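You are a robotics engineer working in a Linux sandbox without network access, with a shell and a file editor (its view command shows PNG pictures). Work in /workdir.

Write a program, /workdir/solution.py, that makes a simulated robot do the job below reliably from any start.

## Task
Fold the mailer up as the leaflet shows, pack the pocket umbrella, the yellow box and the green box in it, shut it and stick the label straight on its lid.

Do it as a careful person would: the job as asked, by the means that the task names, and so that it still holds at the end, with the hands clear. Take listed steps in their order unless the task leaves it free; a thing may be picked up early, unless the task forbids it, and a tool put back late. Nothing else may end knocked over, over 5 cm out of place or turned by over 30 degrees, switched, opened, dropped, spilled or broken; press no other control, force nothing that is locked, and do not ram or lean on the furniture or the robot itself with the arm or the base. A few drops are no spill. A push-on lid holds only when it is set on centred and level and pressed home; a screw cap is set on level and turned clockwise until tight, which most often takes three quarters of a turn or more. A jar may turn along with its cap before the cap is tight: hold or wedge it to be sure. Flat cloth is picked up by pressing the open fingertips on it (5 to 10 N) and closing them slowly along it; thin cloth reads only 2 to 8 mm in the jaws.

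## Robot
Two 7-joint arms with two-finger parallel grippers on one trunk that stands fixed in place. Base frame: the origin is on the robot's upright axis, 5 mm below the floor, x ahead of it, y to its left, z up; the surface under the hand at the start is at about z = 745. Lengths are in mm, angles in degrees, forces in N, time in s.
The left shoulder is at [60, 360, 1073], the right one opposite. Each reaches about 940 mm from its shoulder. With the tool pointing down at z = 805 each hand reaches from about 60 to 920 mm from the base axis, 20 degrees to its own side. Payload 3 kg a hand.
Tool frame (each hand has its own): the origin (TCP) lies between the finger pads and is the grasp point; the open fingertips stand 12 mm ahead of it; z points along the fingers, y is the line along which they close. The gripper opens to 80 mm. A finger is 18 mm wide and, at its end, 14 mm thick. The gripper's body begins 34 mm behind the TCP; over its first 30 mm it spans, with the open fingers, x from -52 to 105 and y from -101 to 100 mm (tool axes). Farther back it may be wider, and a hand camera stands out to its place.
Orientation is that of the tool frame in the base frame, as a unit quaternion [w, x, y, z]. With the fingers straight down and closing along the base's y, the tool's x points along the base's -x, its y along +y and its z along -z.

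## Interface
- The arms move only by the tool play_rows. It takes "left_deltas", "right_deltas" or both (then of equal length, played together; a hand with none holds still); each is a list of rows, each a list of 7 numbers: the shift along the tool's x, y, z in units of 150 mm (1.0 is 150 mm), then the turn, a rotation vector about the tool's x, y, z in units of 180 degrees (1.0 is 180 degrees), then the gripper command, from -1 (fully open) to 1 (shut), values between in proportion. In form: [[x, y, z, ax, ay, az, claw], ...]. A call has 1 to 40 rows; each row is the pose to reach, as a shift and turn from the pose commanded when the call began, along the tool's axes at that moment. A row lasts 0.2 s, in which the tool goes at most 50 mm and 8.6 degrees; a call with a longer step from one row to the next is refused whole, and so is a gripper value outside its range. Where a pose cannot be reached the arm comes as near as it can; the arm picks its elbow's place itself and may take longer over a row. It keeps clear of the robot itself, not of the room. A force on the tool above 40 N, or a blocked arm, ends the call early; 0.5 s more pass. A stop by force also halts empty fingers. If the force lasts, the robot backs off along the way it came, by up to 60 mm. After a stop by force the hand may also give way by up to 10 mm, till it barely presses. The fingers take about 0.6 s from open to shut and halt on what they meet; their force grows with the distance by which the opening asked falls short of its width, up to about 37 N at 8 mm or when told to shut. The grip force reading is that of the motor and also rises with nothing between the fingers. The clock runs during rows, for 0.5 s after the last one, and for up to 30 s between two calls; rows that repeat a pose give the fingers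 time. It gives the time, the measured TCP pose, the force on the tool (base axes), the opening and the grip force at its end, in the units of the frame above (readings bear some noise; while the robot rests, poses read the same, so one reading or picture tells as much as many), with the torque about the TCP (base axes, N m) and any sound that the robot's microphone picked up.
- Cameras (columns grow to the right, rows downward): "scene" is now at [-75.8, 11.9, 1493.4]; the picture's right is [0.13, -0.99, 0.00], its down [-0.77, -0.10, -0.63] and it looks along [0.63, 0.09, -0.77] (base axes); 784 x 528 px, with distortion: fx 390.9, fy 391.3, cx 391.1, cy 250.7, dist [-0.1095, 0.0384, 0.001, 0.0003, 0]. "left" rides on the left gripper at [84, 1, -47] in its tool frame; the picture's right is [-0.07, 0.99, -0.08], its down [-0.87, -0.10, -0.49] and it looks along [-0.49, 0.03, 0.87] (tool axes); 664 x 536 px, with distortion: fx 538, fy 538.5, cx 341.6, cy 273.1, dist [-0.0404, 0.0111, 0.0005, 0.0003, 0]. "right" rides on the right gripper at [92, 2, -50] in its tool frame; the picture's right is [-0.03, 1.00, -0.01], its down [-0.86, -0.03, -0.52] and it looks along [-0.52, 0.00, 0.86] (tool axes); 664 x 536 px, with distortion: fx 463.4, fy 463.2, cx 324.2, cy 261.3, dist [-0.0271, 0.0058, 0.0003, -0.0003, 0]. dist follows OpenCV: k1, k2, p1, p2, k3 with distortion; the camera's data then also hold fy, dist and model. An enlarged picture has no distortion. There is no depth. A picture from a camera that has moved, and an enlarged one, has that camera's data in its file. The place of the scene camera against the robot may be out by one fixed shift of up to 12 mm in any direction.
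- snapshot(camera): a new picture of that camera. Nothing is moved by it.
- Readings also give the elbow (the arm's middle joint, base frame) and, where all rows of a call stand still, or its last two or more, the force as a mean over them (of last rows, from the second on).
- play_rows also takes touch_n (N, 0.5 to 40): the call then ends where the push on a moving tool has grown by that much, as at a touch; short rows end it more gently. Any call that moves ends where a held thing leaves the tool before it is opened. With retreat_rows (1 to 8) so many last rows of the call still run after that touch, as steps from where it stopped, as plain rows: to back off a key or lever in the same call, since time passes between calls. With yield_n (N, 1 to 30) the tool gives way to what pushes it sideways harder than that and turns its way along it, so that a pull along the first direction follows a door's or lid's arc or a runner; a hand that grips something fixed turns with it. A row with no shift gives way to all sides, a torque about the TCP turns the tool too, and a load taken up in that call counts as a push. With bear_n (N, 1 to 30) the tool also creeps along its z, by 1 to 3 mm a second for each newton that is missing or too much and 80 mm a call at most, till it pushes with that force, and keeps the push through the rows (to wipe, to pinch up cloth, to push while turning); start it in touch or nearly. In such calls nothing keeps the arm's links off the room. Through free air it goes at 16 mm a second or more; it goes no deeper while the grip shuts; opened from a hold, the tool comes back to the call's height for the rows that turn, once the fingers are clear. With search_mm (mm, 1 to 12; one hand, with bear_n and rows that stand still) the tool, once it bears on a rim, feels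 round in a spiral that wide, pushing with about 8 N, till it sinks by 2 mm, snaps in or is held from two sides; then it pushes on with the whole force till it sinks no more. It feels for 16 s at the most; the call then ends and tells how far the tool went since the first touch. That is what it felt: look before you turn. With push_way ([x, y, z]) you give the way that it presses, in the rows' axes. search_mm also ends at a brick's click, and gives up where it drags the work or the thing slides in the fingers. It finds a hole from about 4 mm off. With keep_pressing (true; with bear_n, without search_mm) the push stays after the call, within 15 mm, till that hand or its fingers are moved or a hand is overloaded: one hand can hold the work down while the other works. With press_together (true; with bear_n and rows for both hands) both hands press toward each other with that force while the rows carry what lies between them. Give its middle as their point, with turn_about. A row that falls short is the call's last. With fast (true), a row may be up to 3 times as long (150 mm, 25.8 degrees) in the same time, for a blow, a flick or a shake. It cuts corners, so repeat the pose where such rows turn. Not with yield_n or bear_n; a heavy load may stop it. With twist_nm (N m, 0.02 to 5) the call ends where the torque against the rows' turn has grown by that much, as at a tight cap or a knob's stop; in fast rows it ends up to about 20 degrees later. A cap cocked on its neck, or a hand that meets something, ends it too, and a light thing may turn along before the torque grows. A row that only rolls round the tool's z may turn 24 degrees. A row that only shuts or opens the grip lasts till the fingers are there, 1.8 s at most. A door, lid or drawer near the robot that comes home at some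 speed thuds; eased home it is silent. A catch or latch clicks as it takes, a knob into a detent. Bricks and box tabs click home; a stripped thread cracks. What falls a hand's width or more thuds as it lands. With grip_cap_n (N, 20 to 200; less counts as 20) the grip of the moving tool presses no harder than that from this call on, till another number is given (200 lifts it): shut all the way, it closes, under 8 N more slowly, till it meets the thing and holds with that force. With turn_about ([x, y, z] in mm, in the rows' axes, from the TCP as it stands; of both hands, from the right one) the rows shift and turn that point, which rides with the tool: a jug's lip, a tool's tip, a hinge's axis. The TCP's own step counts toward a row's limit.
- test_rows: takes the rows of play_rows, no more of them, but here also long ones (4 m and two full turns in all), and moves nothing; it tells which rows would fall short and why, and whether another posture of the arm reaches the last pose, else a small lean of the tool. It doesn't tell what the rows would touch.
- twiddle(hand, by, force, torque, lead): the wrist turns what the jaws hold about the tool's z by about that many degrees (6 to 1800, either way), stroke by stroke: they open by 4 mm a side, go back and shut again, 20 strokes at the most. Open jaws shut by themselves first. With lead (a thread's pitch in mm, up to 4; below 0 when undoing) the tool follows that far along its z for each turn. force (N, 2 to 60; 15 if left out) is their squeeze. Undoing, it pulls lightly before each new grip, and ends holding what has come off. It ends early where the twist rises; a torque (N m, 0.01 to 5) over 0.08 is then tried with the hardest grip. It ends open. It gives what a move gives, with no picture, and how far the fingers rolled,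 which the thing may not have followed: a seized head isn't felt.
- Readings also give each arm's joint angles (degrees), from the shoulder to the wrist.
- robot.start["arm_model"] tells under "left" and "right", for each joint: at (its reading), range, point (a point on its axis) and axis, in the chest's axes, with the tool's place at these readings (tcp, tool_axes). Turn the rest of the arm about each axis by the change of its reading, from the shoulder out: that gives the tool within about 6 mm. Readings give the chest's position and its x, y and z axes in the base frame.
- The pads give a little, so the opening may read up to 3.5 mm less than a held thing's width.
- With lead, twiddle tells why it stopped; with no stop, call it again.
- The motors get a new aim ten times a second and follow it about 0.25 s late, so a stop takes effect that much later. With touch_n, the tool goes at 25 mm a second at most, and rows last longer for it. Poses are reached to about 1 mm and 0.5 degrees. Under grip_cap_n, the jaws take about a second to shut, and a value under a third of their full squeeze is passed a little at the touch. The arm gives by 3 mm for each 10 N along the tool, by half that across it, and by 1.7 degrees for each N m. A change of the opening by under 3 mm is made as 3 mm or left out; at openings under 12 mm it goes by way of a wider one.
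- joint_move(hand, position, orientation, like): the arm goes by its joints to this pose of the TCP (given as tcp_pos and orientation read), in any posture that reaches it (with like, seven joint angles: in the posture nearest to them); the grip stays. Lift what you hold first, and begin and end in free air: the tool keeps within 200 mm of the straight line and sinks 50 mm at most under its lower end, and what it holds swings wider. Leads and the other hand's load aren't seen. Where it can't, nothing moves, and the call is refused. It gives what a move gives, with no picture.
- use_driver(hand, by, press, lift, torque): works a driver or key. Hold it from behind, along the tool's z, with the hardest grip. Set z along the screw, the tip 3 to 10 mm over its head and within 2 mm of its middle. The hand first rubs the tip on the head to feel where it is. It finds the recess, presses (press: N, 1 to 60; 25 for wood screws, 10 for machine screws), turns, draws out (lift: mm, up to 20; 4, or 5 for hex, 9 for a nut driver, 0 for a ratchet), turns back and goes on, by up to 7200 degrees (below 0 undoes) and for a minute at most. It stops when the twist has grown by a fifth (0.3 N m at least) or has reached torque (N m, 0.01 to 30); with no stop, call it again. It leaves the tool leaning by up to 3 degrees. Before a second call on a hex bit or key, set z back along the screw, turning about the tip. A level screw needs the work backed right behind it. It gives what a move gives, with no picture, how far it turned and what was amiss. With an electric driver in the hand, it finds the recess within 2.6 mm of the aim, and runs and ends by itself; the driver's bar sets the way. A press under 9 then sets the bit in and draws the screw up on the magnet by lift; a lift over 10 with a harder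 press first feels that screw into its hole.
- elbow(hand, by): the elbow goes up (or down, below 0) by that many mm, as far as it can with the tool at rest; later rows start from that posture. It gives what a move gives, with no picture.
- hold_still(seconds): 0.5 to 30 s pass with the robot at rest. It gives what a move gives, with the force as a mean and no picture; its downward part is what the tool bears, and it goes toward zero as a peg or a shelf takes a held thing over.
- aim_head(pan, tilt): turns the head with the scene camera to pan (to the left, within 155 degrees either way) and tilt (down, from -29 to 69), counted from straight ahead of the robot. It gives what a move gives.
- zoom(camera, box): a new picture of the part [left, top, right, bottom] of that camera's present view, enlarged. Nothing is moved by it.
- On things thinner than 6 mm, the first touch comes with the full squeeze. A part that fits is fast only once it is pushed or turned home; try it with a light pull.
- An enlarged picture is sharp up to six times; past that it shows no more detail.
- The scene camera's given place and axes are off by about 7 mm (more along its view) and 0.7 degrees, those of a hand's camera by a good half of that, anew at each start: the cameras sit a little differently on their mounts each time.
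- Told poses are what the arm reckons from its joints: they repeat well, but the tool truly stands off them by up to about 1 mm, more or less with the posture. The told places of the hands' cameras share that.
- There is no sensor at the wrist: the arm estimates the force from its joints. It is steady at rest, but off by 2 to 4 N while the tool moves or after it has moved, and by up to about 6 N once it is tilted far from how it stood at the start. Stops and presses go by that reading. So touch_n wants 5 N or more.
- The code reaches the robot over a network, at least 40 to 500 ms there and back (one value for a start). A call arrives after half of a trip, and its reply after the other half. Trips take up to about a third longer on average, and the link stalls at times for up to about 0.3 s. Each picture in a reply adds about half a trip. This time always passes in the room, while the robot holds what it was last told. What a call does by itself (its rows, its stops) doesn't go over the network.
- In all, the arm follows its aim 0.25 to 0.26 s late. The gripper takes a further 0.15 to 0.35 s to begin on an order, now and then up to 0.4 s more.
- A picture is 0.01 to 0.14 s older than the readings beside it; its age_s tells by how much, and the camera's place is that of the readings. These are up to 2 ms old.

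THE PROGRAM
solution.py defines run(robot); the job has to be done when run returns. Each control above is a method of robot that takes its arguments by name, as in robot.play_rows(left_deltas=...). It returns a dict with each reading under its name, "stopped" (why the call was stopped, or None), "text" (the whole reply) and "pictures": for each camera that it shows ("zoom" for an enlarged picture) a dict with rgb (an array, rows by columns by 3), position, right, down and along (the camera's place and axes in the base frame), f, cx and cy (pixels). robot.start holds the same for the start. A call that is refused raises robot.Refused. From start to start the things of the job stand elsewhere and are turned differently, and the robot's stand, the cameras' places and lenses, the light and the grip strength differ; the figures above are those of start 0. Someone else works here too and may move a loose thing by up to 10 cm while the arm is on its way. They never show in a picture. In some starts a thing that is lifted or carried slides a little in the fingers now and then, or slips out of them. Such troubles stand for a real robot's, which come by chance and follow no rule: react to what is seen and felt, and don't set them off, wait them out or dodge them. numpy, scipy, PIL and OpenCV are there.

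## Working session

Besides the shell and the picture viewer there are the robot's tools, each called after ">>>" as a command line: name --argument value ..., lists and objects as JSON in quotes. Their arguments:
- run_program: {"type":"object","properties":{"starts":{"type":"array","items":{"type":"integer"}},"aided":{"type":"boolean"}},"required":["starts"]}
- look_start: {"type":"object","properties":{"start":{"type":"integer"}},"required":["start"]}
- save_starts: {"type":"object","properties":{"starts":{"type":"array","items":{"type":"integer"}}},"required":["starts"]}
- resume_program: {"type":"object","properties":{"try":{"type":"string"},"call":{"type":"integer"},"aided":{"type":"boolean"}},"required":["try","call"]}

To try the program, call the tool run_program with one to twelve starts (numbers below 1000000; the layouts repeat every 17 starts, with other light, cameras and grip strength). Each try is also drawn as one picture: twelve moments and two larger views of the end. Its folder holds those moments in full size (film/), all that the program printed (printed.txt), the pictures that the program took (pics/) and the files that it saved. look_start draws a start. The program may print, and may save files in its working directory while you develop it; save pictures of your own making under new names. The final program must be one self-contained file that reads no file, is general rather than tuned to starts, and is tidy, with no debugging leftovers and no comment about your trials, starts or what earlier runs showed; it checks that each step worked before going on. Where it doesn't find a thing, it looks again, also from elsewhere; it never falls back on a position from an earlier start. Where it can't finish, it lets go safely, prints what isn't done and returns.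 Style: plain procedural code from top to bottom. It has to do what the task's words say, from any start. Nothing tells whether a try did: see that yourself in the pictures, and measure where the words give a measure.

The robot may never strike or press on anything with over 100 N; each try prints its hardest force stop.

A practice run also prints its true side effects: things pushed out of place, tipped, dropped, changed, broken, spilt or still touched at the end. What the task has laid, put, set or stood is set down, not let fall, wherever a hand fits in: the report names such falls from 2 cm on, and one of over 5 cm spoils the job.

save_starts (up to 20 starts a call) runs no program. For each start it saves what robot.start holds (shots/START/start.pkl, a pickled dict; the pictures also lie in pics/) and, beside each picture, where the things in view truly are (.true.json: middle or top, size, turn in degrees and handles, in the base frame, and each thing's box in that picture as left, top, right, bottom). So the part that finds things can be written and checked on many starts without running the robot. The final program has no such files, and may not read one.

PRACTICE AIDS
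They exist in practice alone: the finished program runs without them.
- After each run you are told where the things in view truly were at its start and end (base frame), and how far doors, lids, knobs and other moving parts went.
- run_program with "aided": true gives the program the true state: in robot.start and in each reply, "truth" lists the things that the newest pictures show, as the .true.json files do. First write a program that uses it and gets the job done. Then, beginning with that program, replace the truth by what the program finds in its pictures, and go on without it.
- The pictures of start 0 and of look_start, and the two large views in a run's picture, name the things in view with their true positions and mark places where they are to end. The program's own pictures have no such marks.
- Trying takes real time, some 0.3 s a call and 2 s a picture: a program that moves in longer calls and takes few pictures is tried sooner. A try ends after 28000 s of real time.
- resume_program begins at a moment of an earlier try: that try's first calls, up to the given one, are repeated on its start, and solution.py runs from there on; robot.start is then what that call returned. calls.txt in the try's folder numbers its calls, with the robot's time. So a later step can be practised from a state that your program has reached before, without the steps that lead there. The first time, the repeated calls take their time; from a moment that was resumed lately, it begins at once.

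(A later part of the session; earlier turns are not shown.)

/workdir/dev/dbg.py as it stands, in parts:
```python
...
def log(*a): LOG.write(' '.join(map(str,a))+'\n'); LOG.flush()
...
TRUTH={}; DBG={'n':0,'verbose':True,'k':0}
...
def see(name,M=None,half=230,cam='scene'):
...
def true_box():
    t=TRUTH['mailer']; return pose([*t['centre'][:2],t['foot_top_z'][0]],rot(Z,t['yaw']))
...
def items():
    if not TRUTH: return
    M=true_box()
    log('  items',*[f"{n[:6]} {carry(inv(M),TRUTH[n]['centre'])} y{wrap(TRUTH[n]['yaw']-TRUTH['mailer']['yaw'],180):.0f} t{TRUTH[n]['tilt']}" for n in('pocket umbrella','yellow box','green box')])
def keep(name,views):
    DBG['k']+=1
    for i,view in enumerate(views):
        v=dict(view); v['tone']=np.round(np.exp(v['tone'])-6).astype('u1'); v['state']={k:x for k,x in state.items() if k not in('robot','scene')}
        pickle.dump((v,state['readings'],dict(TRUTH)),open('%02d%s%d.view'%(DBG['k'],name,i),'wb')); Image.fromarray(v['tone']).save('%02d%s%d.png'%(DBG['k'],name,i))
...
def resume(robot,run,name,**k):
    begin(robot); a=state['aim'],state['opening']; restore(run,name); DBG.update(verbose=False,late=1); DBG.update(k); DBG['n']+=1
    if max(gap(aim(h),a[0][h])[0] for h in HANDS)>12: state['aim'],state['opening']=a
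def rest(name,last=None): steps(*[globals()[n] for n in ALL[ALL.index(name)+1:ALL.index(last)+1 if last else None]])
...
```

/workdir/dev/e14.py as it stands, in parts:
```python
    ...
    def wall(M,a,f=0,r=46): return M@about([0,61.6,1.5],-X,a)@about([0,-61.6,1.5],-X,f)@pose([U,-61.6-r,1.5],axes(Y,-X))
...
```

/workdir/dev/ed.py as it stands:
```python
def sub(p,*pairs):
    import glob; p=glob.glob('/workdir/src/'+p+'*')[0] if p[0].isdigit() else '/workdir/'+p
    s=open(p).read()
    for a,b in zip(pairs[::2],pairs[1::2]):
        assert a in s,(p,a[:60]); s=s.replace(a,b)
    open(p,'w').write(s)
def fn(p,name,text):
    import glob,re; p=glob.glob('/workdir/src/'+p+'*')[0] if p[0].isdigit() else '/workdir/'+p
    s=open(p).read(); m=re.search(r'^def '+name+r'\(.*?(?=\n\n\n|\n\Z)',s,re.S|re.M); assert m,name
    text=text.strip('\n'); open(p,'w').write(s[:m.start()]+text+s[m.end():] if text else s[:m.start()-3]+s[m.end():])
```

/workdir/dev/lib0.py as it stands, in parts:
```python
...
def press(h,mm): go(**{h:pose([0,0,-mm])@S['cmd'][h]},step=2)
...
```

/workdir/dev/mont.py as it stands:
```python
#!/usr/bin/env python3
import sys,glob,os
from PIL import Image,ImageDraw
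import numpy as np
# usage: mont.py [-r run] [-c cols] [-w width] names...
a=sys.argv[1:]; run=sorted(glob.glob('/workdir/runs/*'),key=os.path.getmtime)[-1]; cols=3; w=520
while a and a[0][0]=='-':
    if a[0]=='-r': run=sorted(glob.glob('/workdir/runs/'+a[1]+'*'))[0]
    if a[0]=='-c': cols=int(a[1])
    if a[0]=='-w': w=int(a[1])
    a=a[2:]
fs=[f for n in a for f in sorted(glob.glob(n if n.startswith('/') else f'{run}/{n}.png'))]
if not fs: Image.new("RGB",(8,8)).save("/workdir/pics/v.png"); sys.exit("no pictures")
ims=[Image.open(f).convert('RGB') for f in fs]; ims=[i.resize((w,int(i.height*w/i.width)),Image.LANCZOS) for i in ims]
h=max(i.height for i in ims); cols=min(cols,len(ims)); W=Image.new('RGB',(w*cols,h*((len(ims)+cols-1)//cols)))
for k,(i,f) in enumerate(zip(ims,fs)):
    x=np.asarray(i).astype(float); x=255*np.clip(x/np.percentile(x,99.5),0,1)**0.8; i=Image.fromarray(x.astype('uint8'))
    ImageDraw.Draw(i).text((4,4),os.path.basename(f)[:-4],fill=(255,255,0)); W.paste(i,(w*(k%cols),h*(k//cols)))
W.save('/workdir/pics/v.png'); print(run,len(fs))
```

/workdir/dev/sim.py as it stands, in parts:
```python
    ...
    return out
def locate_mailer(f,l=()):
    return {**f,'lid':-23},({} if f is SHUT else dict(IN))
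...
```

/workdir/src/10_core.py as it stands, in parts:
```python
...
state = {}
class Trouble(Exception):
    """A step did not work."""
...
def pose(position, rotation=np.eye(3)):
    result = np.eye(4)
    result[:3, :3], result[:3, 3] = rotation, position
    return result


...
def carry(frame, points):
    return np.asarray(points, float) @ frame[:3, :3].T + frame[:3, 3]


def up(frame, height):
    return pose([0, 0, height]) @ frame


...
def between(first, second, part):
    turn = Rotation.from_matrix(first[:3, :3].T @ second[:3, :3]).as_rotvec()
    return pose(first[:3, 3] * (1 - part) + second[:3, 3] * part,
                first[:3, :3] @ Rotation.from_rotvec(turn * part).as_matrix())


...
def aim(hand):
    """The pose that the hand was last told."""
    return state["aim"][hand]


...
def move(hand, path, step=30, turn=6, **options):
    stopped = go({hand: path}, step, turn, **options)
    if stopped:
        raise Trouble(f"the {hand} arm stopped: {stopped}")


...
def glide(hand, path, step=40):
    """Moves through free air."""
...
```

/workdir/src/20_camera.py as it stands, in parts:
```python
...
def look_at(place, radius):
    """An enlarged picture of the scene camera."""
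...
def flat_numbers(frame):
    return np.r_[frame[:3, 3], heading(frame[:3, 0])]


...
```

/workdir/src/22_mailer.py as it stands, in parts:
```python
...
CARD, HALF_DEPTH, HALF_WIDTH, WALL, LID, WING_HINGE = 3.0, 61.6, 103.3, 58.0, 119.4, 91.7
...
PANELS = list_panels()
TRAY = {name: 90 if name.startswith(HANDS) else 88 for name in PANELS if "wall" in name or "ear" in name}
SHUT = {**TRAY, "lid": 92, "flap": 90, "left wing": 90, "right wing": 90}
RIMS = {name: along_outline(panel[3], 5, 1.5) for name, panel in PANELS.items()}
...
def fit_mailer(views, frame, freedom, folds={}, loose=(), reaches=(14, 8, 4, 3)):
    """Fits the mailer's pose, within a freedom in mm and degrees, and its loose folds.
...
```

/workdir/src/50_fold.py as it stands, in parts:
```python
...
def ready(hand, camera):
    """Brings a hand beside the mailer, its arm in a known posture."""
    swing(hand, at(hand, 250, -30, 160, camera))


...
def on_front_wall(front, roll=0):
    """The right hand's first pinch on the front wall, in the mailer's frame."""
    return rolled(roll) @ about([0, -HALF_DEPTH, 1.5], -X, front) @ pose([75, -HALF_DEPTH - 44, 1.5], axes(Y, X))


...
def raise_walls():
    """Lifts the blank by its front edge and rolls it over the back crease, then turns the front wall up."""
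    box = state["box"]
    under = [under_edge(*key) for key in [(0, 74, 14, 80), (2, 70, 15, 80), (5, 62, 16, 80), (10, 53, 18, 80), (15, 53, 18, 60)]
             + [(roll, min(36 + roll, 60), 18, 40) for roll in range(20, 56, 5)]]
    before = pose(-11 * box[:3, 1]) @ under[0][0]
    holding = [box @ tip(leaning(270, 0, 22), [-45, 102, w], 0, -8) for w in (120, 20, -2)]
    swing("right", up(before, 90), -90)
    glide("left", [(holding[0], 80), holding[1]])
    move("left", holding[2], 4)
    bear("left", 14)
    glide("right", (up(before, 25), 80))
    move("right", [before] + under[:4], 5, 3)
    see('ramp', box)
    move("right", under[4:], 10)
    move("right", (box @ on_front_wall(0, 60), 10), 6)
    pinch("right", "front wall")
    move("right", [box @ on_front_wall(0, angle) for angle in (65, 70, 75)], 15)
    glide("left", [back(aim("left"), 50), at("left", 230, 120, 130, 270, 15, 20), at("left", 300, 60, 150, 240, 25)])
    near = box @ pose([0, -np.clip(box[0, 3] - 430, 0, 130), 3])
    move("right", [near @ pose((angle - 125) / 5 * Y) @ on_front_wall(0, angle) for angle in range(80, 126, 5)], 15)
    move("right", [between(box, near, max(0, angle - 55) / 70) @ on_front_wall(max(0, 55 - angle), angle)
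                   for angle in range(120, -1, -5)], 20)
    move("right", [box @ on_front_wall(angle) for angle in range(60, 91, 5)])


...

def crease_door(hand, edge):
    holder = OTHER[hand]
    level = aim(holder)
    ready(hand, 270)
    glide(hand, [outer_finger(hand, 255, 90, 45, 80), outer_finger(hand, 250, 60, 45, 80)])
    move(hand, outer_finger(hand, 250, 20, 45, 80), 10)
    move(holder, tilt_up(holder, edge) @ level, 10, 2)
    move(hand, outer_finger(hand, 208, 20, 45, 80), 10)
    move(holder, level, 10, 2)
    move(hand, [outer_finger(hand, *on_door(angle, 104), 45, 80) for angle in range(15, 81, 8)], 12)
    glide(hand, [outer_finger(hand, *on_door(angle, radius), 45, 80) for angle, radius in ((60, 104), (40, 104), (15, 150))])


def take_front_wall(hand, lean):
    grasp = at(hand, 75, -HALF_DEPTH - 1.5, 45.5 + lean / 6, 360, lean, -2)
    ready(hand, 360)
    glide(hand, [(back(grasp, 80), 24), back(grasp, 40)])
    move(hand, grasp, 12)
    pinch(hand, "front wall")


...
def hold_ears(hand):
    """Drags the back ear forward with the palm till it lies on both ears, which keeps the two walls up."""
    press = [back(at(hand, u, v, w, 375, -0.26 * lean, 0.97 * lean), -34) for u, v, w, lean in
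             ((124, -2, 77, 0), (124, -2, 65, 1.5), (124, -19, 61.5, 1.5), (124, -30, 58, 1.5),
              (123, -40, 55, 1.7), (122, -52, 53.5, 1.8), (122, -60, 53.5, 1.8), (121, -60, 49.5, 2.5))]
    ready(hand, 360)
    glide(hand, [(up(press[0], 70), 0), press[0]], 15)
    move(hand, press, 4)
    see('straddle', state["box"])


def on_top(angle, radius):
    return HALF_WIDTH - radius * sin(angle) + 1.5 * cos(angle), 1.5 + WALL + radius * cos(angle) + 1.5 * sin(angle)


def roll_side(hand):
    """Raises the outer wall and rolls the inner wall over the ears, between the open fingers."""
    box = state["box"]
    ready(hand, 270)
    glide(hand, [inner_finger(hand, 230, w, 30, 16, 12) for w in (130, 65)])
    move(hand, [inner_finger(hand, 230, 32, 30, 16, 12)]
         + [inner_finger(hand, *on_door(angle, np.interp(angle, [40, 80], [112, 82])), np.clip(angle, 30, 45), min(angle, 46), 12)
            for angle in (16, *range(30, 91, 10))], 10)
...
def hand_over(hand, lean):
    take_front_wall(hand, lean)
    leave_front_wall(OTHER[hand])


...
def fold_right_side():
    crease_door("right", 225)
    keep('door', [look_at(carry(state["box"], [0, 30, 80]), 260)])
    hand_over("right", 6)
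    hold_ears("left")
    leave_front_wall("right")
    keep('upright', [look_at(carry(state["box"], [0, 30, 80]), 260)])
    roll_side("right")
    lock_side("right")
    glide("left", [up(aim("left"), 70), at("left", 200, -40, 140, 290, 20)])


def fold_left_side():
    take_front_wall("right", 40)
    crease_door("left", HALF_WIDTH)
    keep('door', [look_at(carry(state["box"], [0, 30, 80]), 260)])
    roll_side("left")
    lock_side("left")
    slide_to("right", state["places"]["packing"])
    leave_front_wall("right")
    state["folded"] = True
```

```bash
cd /workdir && cp -r src dev/bak/src121 && cat dev/ed.py && python3 - <<'E'
exec(open('/workdir/dev/ed.py').read())
sub('50','''    move("right", [between(box, near, max(0, angle - 55) / 70) @ on_front_wall(max(0, 55 - angle), angle)
                   for angle in range(120, -1, -5)], 20)
    move("right", [box @ on_front_wall(angle) for angle in range(60, 91, 5)])
''','''    move("right", [between(box, near, (angle - 55) / 70) @ on_front_wall(0, angle) for angle in range(120, 54, -5)]
         + [between(box, far, angle / 90) @ on_front_wall(angle, max(55 - angle, 0)) for angle in range(5, 91, 5)], 20)
    state["box"] = far
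''','''    near = box @ pose([0, -np.clip(box[0, 3] - 430, 0, 130), 3])
''','''    near = box @ pose([0, -np.clip(box[0, 3] - 430, 0, 130), 3])
    far = box @ pose(np.clip(430 - box[0, 3], 0, 90) * Y)
''','''             ((124, -2, 77, 0), (124, -2, 65, 1.5), (124, -19, 61.5, 1.5), (124, -30, 58, 1.5),
              (123, -40, 55, 1.7), (122, -52, 53.5, 1.8), (122, -60, 53.5, 1.8), (121, -60, 49.5, 2.5))]''',
'''             ((123, -2, 77, 0), (123, -2, 65, 1.5), (122.5, -19, 61.5, 1.5), (122, -30, 58, 1.5),
              (121, -40, 55, 1.7), (120, -52, 53.5, 1.8), (120, -61, 53.5, 1.8), (119, -61, 49, 2.5))]''',
'''def crease_door(hand, edge):
    holder''','''def lift_door(hand, edge):
    holder''',
'''def take_front_wall(hand, lean):''','''def crease_door(hand, edge, folds):
    """Creases a side's outer wall, so that it stands off the table."""
    door = hand + " outer wall"
    for attempt in range(3):
        lift_door(hand, edge)
        if inspect({**folds, door: 25}, ["back wall", door])[door] > 15:
            return
    raise Trouble(f"the {door} could not be lifted")


def take_front_wall(hand, lean):''',
'''    crease_door("right", 225)
    keep('door', [look_at(carry(state["box"], [0, 30, 80]), 260)])
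    hand_over("right", 6)
    hold_ears("left")
''','''    crease_door("right", 225, EARS_IN)
    hand_over("right", 6)
    stand_walls()
''',
'''    crease_door("left", HALF_WIDTH)
    keep('door', [look_at(carry(state["box"], [0, 30, 80]), 260)])
''','''    crease_door("left", HALF_WIDTH, RIGHT_SIDE_UP)
''',
'''    ready(hand, 360)
    glide(hand, [(up(press[0], 70), 0), press[0]], 15)
    move(hand, press, 4)
    see('straddle', state["box"])
''','''    glide(hand, [(up(press[0], 70), 0), press[0]], 15)
    move(hand, press, 4)
    see('straddle', state["box"])


def stand_walls():
    folds, loose = {**EARS_IN, "right outer wall": 25}, ["back wall", "right outer wall"]
    for attempt in range(3):
        ready("left", 360)
        inspect(folds, loose)
        hold_ears("left")
        if inspect({**folds, "back wall": 85}, loose)["back wall"] > 85 - 2 * attempt:
            return
        glide("left", up(aim("left"), 90), 15)
    raise Trouble("the back wall does not stay up")
''')
sub('22','''TRAY = {name: 90''','''EARS_IN = {**{name: 81 for name in PANELS if "ear" in name}, "front wall": 87, "back wall": 48}
TRAY = {name: 90''','''SHUT = {''','''RIGHT_SIDE_UP = {**EARS_IN, **{name: angle for name, angle in TRAY.items() if "left" not in name}}
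SHUT = {''')
sub('30','''def locate_mailer(''','''def inspect(folds, loose):
    """Measures the loose folds of the mailer while a hand holds its front wall, and how far it has slipped along that wall."""
    view = look_at(carry(state["box"], [0, 30, 80]), 260)
    frame, folds, share = fit_mailer([view], state["box"], [10, 10, 0, 0, 0, 3], folds, loose)
    keep('inspect', [view]); log('insp', round(share, 2), flat_numbers(inv(state["box"]) @ frame)[[0, 1, 3]], flat_numbers(inv(true_box()) @ frame)[[0, 1, 3]] if TRUTH else '', [round(folds[name]) for name in loose])
    if share < 0.3:
        raise Trouble("the mailer does not look as it should")
    state["box"] = state["box"] @ pose((inv(state["box"]) @ frame)[0, 3] * X)
    return folds


def locate_mailer(''')
E
cat > dev/e37.py <<'E'
def run(robot):
    resume(robot,'121_start8','turn_blank',n=96,skip=('ramp','slid','ears','rock','shut','lock'))
    rest('turn_blank','fold_left_side')
E
dev/mk e37
```

```text
def sub(p,*pairs):
    import glob; p=glob.glob('/workdir/src/'+p+'*')[0] if p[0].isdigit() else '/workdir/'+p
    s=open(p).read()
    for a,b in zip(pairs[::2],pairs[1::2]):
        assert a in s,(p,a[:60]); s=s.replace(a,b)
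    open(p,'w').write(s)
def fn(p,name,text):
    import glob,re; p=glob.glob('/workdir/src/'+p+'*')[0] if p[0].isdigit() else '/workdir/'+p
    s=open(p).read(); m=re.search(r'^def '+name+r'\(.*?(?=\n\n\n|\n\Z)',s,re.S|re.M); assert m,name
    text=text.strip('\n'); open(p,'w').write(s[:m.start()]+text+s[m.end():] if text else s[:m.start()-3]+s[m.end():])
```

>>> resume_program --try "121_start8" --call 96 --aided true

```text
start 8: the program ran to its end; ended at 319 s after 65 calls; force stops 0; side effects: um box front is still touched; um box left front ear is still touched; um box left back ear is still touched; picture: runs/122_start8/film.png
truly, at the start (base frame, mm): mailer middle [424.0, -41.0, 732.0], turned -76.0 degrees; pocket umbrella middle [516.0, 371.0, 743.0], turned 130.0 degrees; mailer inside top [428.0, -40.0, 734.0], turned -76.0 degrees; yellow box middle [290.0, 270.0, 741.0], turned -67.0 degrees; green box middle [353.0, -289.0, 742.0], turned 146.0 degrees; label middle [626.0, -342.0, 806.0], turned -96.0 degrees; label feeder middle [664.0, -346.0, 768.0], turned -96.0 degrees; mailer right inner wall middle [473.0, -232.0, 732.0], turned to 0.0 degrees (shut 90.0, open 0.0); mailer left lid wing middle [572.0, 113.0, 732.0], turned to 0.0 degrees (shut 90.0, open 0.0); mailer right wall top middle [465.0, -201.0, 732.0], turned to 0.0 degrees (shut 90.0, open 0.0); mailer right outer wall middle [457.0, -170.0, 732.0], turned to 0.0 degrees (shut 90.0, open 0.0); mailer right back ear middle [542.0, -143.0, 732.0], turned to 0.0 degrees (shut 90.0, open 0.0); mailer left back ear middle [480.0, 104.0, 732.0], turned to 0.0 degrees (shut 90.0, open 0.0); mailer right front ear middle [369.0, -186.0, 732.0], turned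 to -0.0 degrees (shut 90.0, open 0.0); mailer tuck flap middle [681.0, 24.0, 732.0], turned to -0.0 degrees (shut 90.0, open 0.0); mailer right lid wing middle [627.0, -107.0, 732.0], turned to 0.0 degrees (shut 90.0, open 0.0)
truly, at the end (base frame, mm): mailer middle [521.0, 8.0, 732.0], turned -90.0 degrees; pocket umbrella middle [567.0, 452.0, 743.0], turned 130.0 degrees; mailer inside top [525.0, 8.0, 734.0], turned -90.0 degrees; yellow box middle [417.0, 503.0, 741.0], turned -67.0 degrees; green box middle [425.0, -482.0, 742.0], turned 146.0 degrees; label middle [626.0, -342.0, 806.0], turned -96.0 degrees; mailer right front ear middle [486.0, -96.0, 761.0], turned to 80.7 degrees (shut 90.0, open 0.0); mailer left outer wall middle [520.0, 141.0, 732.0], turned to 0.6 degrees (shut 90.0, open 0.0); mailer front wall middle [458.0, 8.0, 761.0], turned to 87.6 degrees (shut 90.0, open 0.0); mailer right outer wall middle [522.0, -122.0, 743.0], turned to 22.2 degrees (shut 90.0, open 0.0); mailer left inner wall middle [520.0, 205.0, 733.0], turned to 0.0 degrees (shut 90.0, open 0.0); mailer right back ear middle [557.0, -97.0, 761.0], turned to 78.4 degrees (shut 90.0, open 0.0); mailer right wall top middle [522.0, -152.0, 756.0], turned to 1.2 degrees (shut 90.0, open 0.0); mailer right inner wall middle [522.0, -181.0, 769.0], turned to 1.3 degrees (shut 90.0, open 0.0); mailer back wall middle [583.0, 9.0, 761.0], turned to 88.1 degrees (shut 90.0, open 0.0); mailer right lid wing middle [587.0, -105.0, 851.0], turned to 0.2 degrees (shut 90.0, open 0.0)
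truly, parts that move: mailer right inner wall turns from 90 (shut) to 0 (open) degrees: 0 at the start, 0 to 6.5 on the way, 1.3 at the end; mailer left lid wing turns from 90 (shut) to 0 (open) degrees: 0 at the start, 0 to 0.2 on the way, 0.2 at the end; mailer right wall top turns from 90 (shut) to 0 (open) degrees: 0 at the start, 0 to 7.3 on the way, 1.2 at the end; mailer right outer wall turns from 90 (shut) to 0 (open) degrees: 0 at the start, 0 to 72 on the way, 22.2 at the end; mailer right back ear turns from 90 (shut) to 0 (open) degrees: 0 at the start, 0 to 155.3 on the way, 78.4 at the end; mailer left back ear turns from 90 (shut) to 0 (open) degrees: 0 at the start, 0 to 158.4 on the way, 86.1 at the end; mailer right front ear turns from 90 (shut) to 0 (open) degrees: -0 at the start, -0 to 156.4 on the way, 80.7 at the end; mailer tuck flap turns from 90 (shut) to 0 (open) degrees: -0 at the start, -0 to -0 on the way, -0 at the end
```

```bash
cd /workdir && T=30 W=260 dev/lg
```

```text
/workdir/runs/122_start8
[112 raise_walls] [137 fold_all_ears] insp 0.61 [-1.   3.6  0.5] [ 0.6  1.6 -0.5] [48, 32]
insp 0.51 [ 0.7  2.6 -0.4] [ 0.2  0.6 -0.4] [49, 28]
#159 pic 03straddle f=87.5 beR=78.4 H1R=22.1 ('at', [0, 0, 0], 0)
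insp 0.29 [-0.1  0.7  0.2] [0.2 0.8 0.2] [88, 24]
EXC Trouble('the mailer does not look as it should') [('run', 1783), ('rest', 1779), ('steps', 1766), ('fold_right_side', 1315), ('stand_walls', 1244), ('inspect', 760)]
#161 pic 05exc f=87.6 beR=78.4 H1R=22.2 ('at', [0, 0, 0], 0)
```

```bash
cd /workdir && python3 dev/mont.py -c 3 -w 520 /workdir/runs/122_start8/0[124]insp*.png
```

```text
/workdir/runs/122_start8 3
```

View /workdir/pics/v.png

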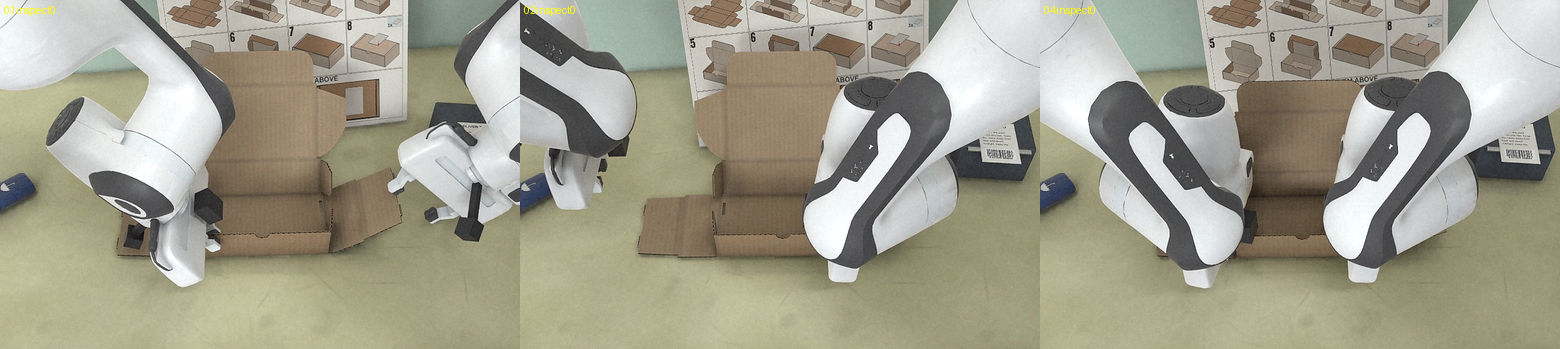

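```bash
cd /workdir && python3 - <<'E'
exec(open('/workdir/dev/ed.py').read())
fn('30','inspect','''
def inspect(folds, loose, slip=10):
    """Measures loose folds while a hand holds the front wall, and how far the mailer has slipped along that wall."""
    view = look_at(carry(state["box"], [0, 30, 80]), 260)
    frame, folds, share = fit_mailer([view], state["box"], np.array([1, 1, 0, 0, 0, 0.3]) * slip, folds, loose)
    keep('inspect', [view]); log('insp', round(share, 2), flat_numbers(inv(state["box"]) @ frame)[[0, 1, 3]], flat_numbers(inv(true_box()) @ frame)[[0, 1, 3]] if TRUTH else '', [round(folds[name]) for name in loose])
    if share > 0.35:
        state["box"] = state["box"] @ pose((inv(state["box"]) @ frame)[0, 3] * X)
    return folds
''')
fn('50','stand_walls','''
def stand_walls():
    folds = {**EARS_IN, "right outer wall": 25}
    for attempt in range(3):
        ready("left", 360)
        inspect(folds, ["back wall"])
        hold_ears("left")
        if inspect({**folds, "back wall": 85}, ["back wall"], 0)["back wall"] > 85 - 2 * attempt:
            return
        glide("left", up(aim("left"), 90), 15)
    raise Trouble("the back wall does not stay up")
''')
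E
dev/mk e28
```

```text
(no output)
```

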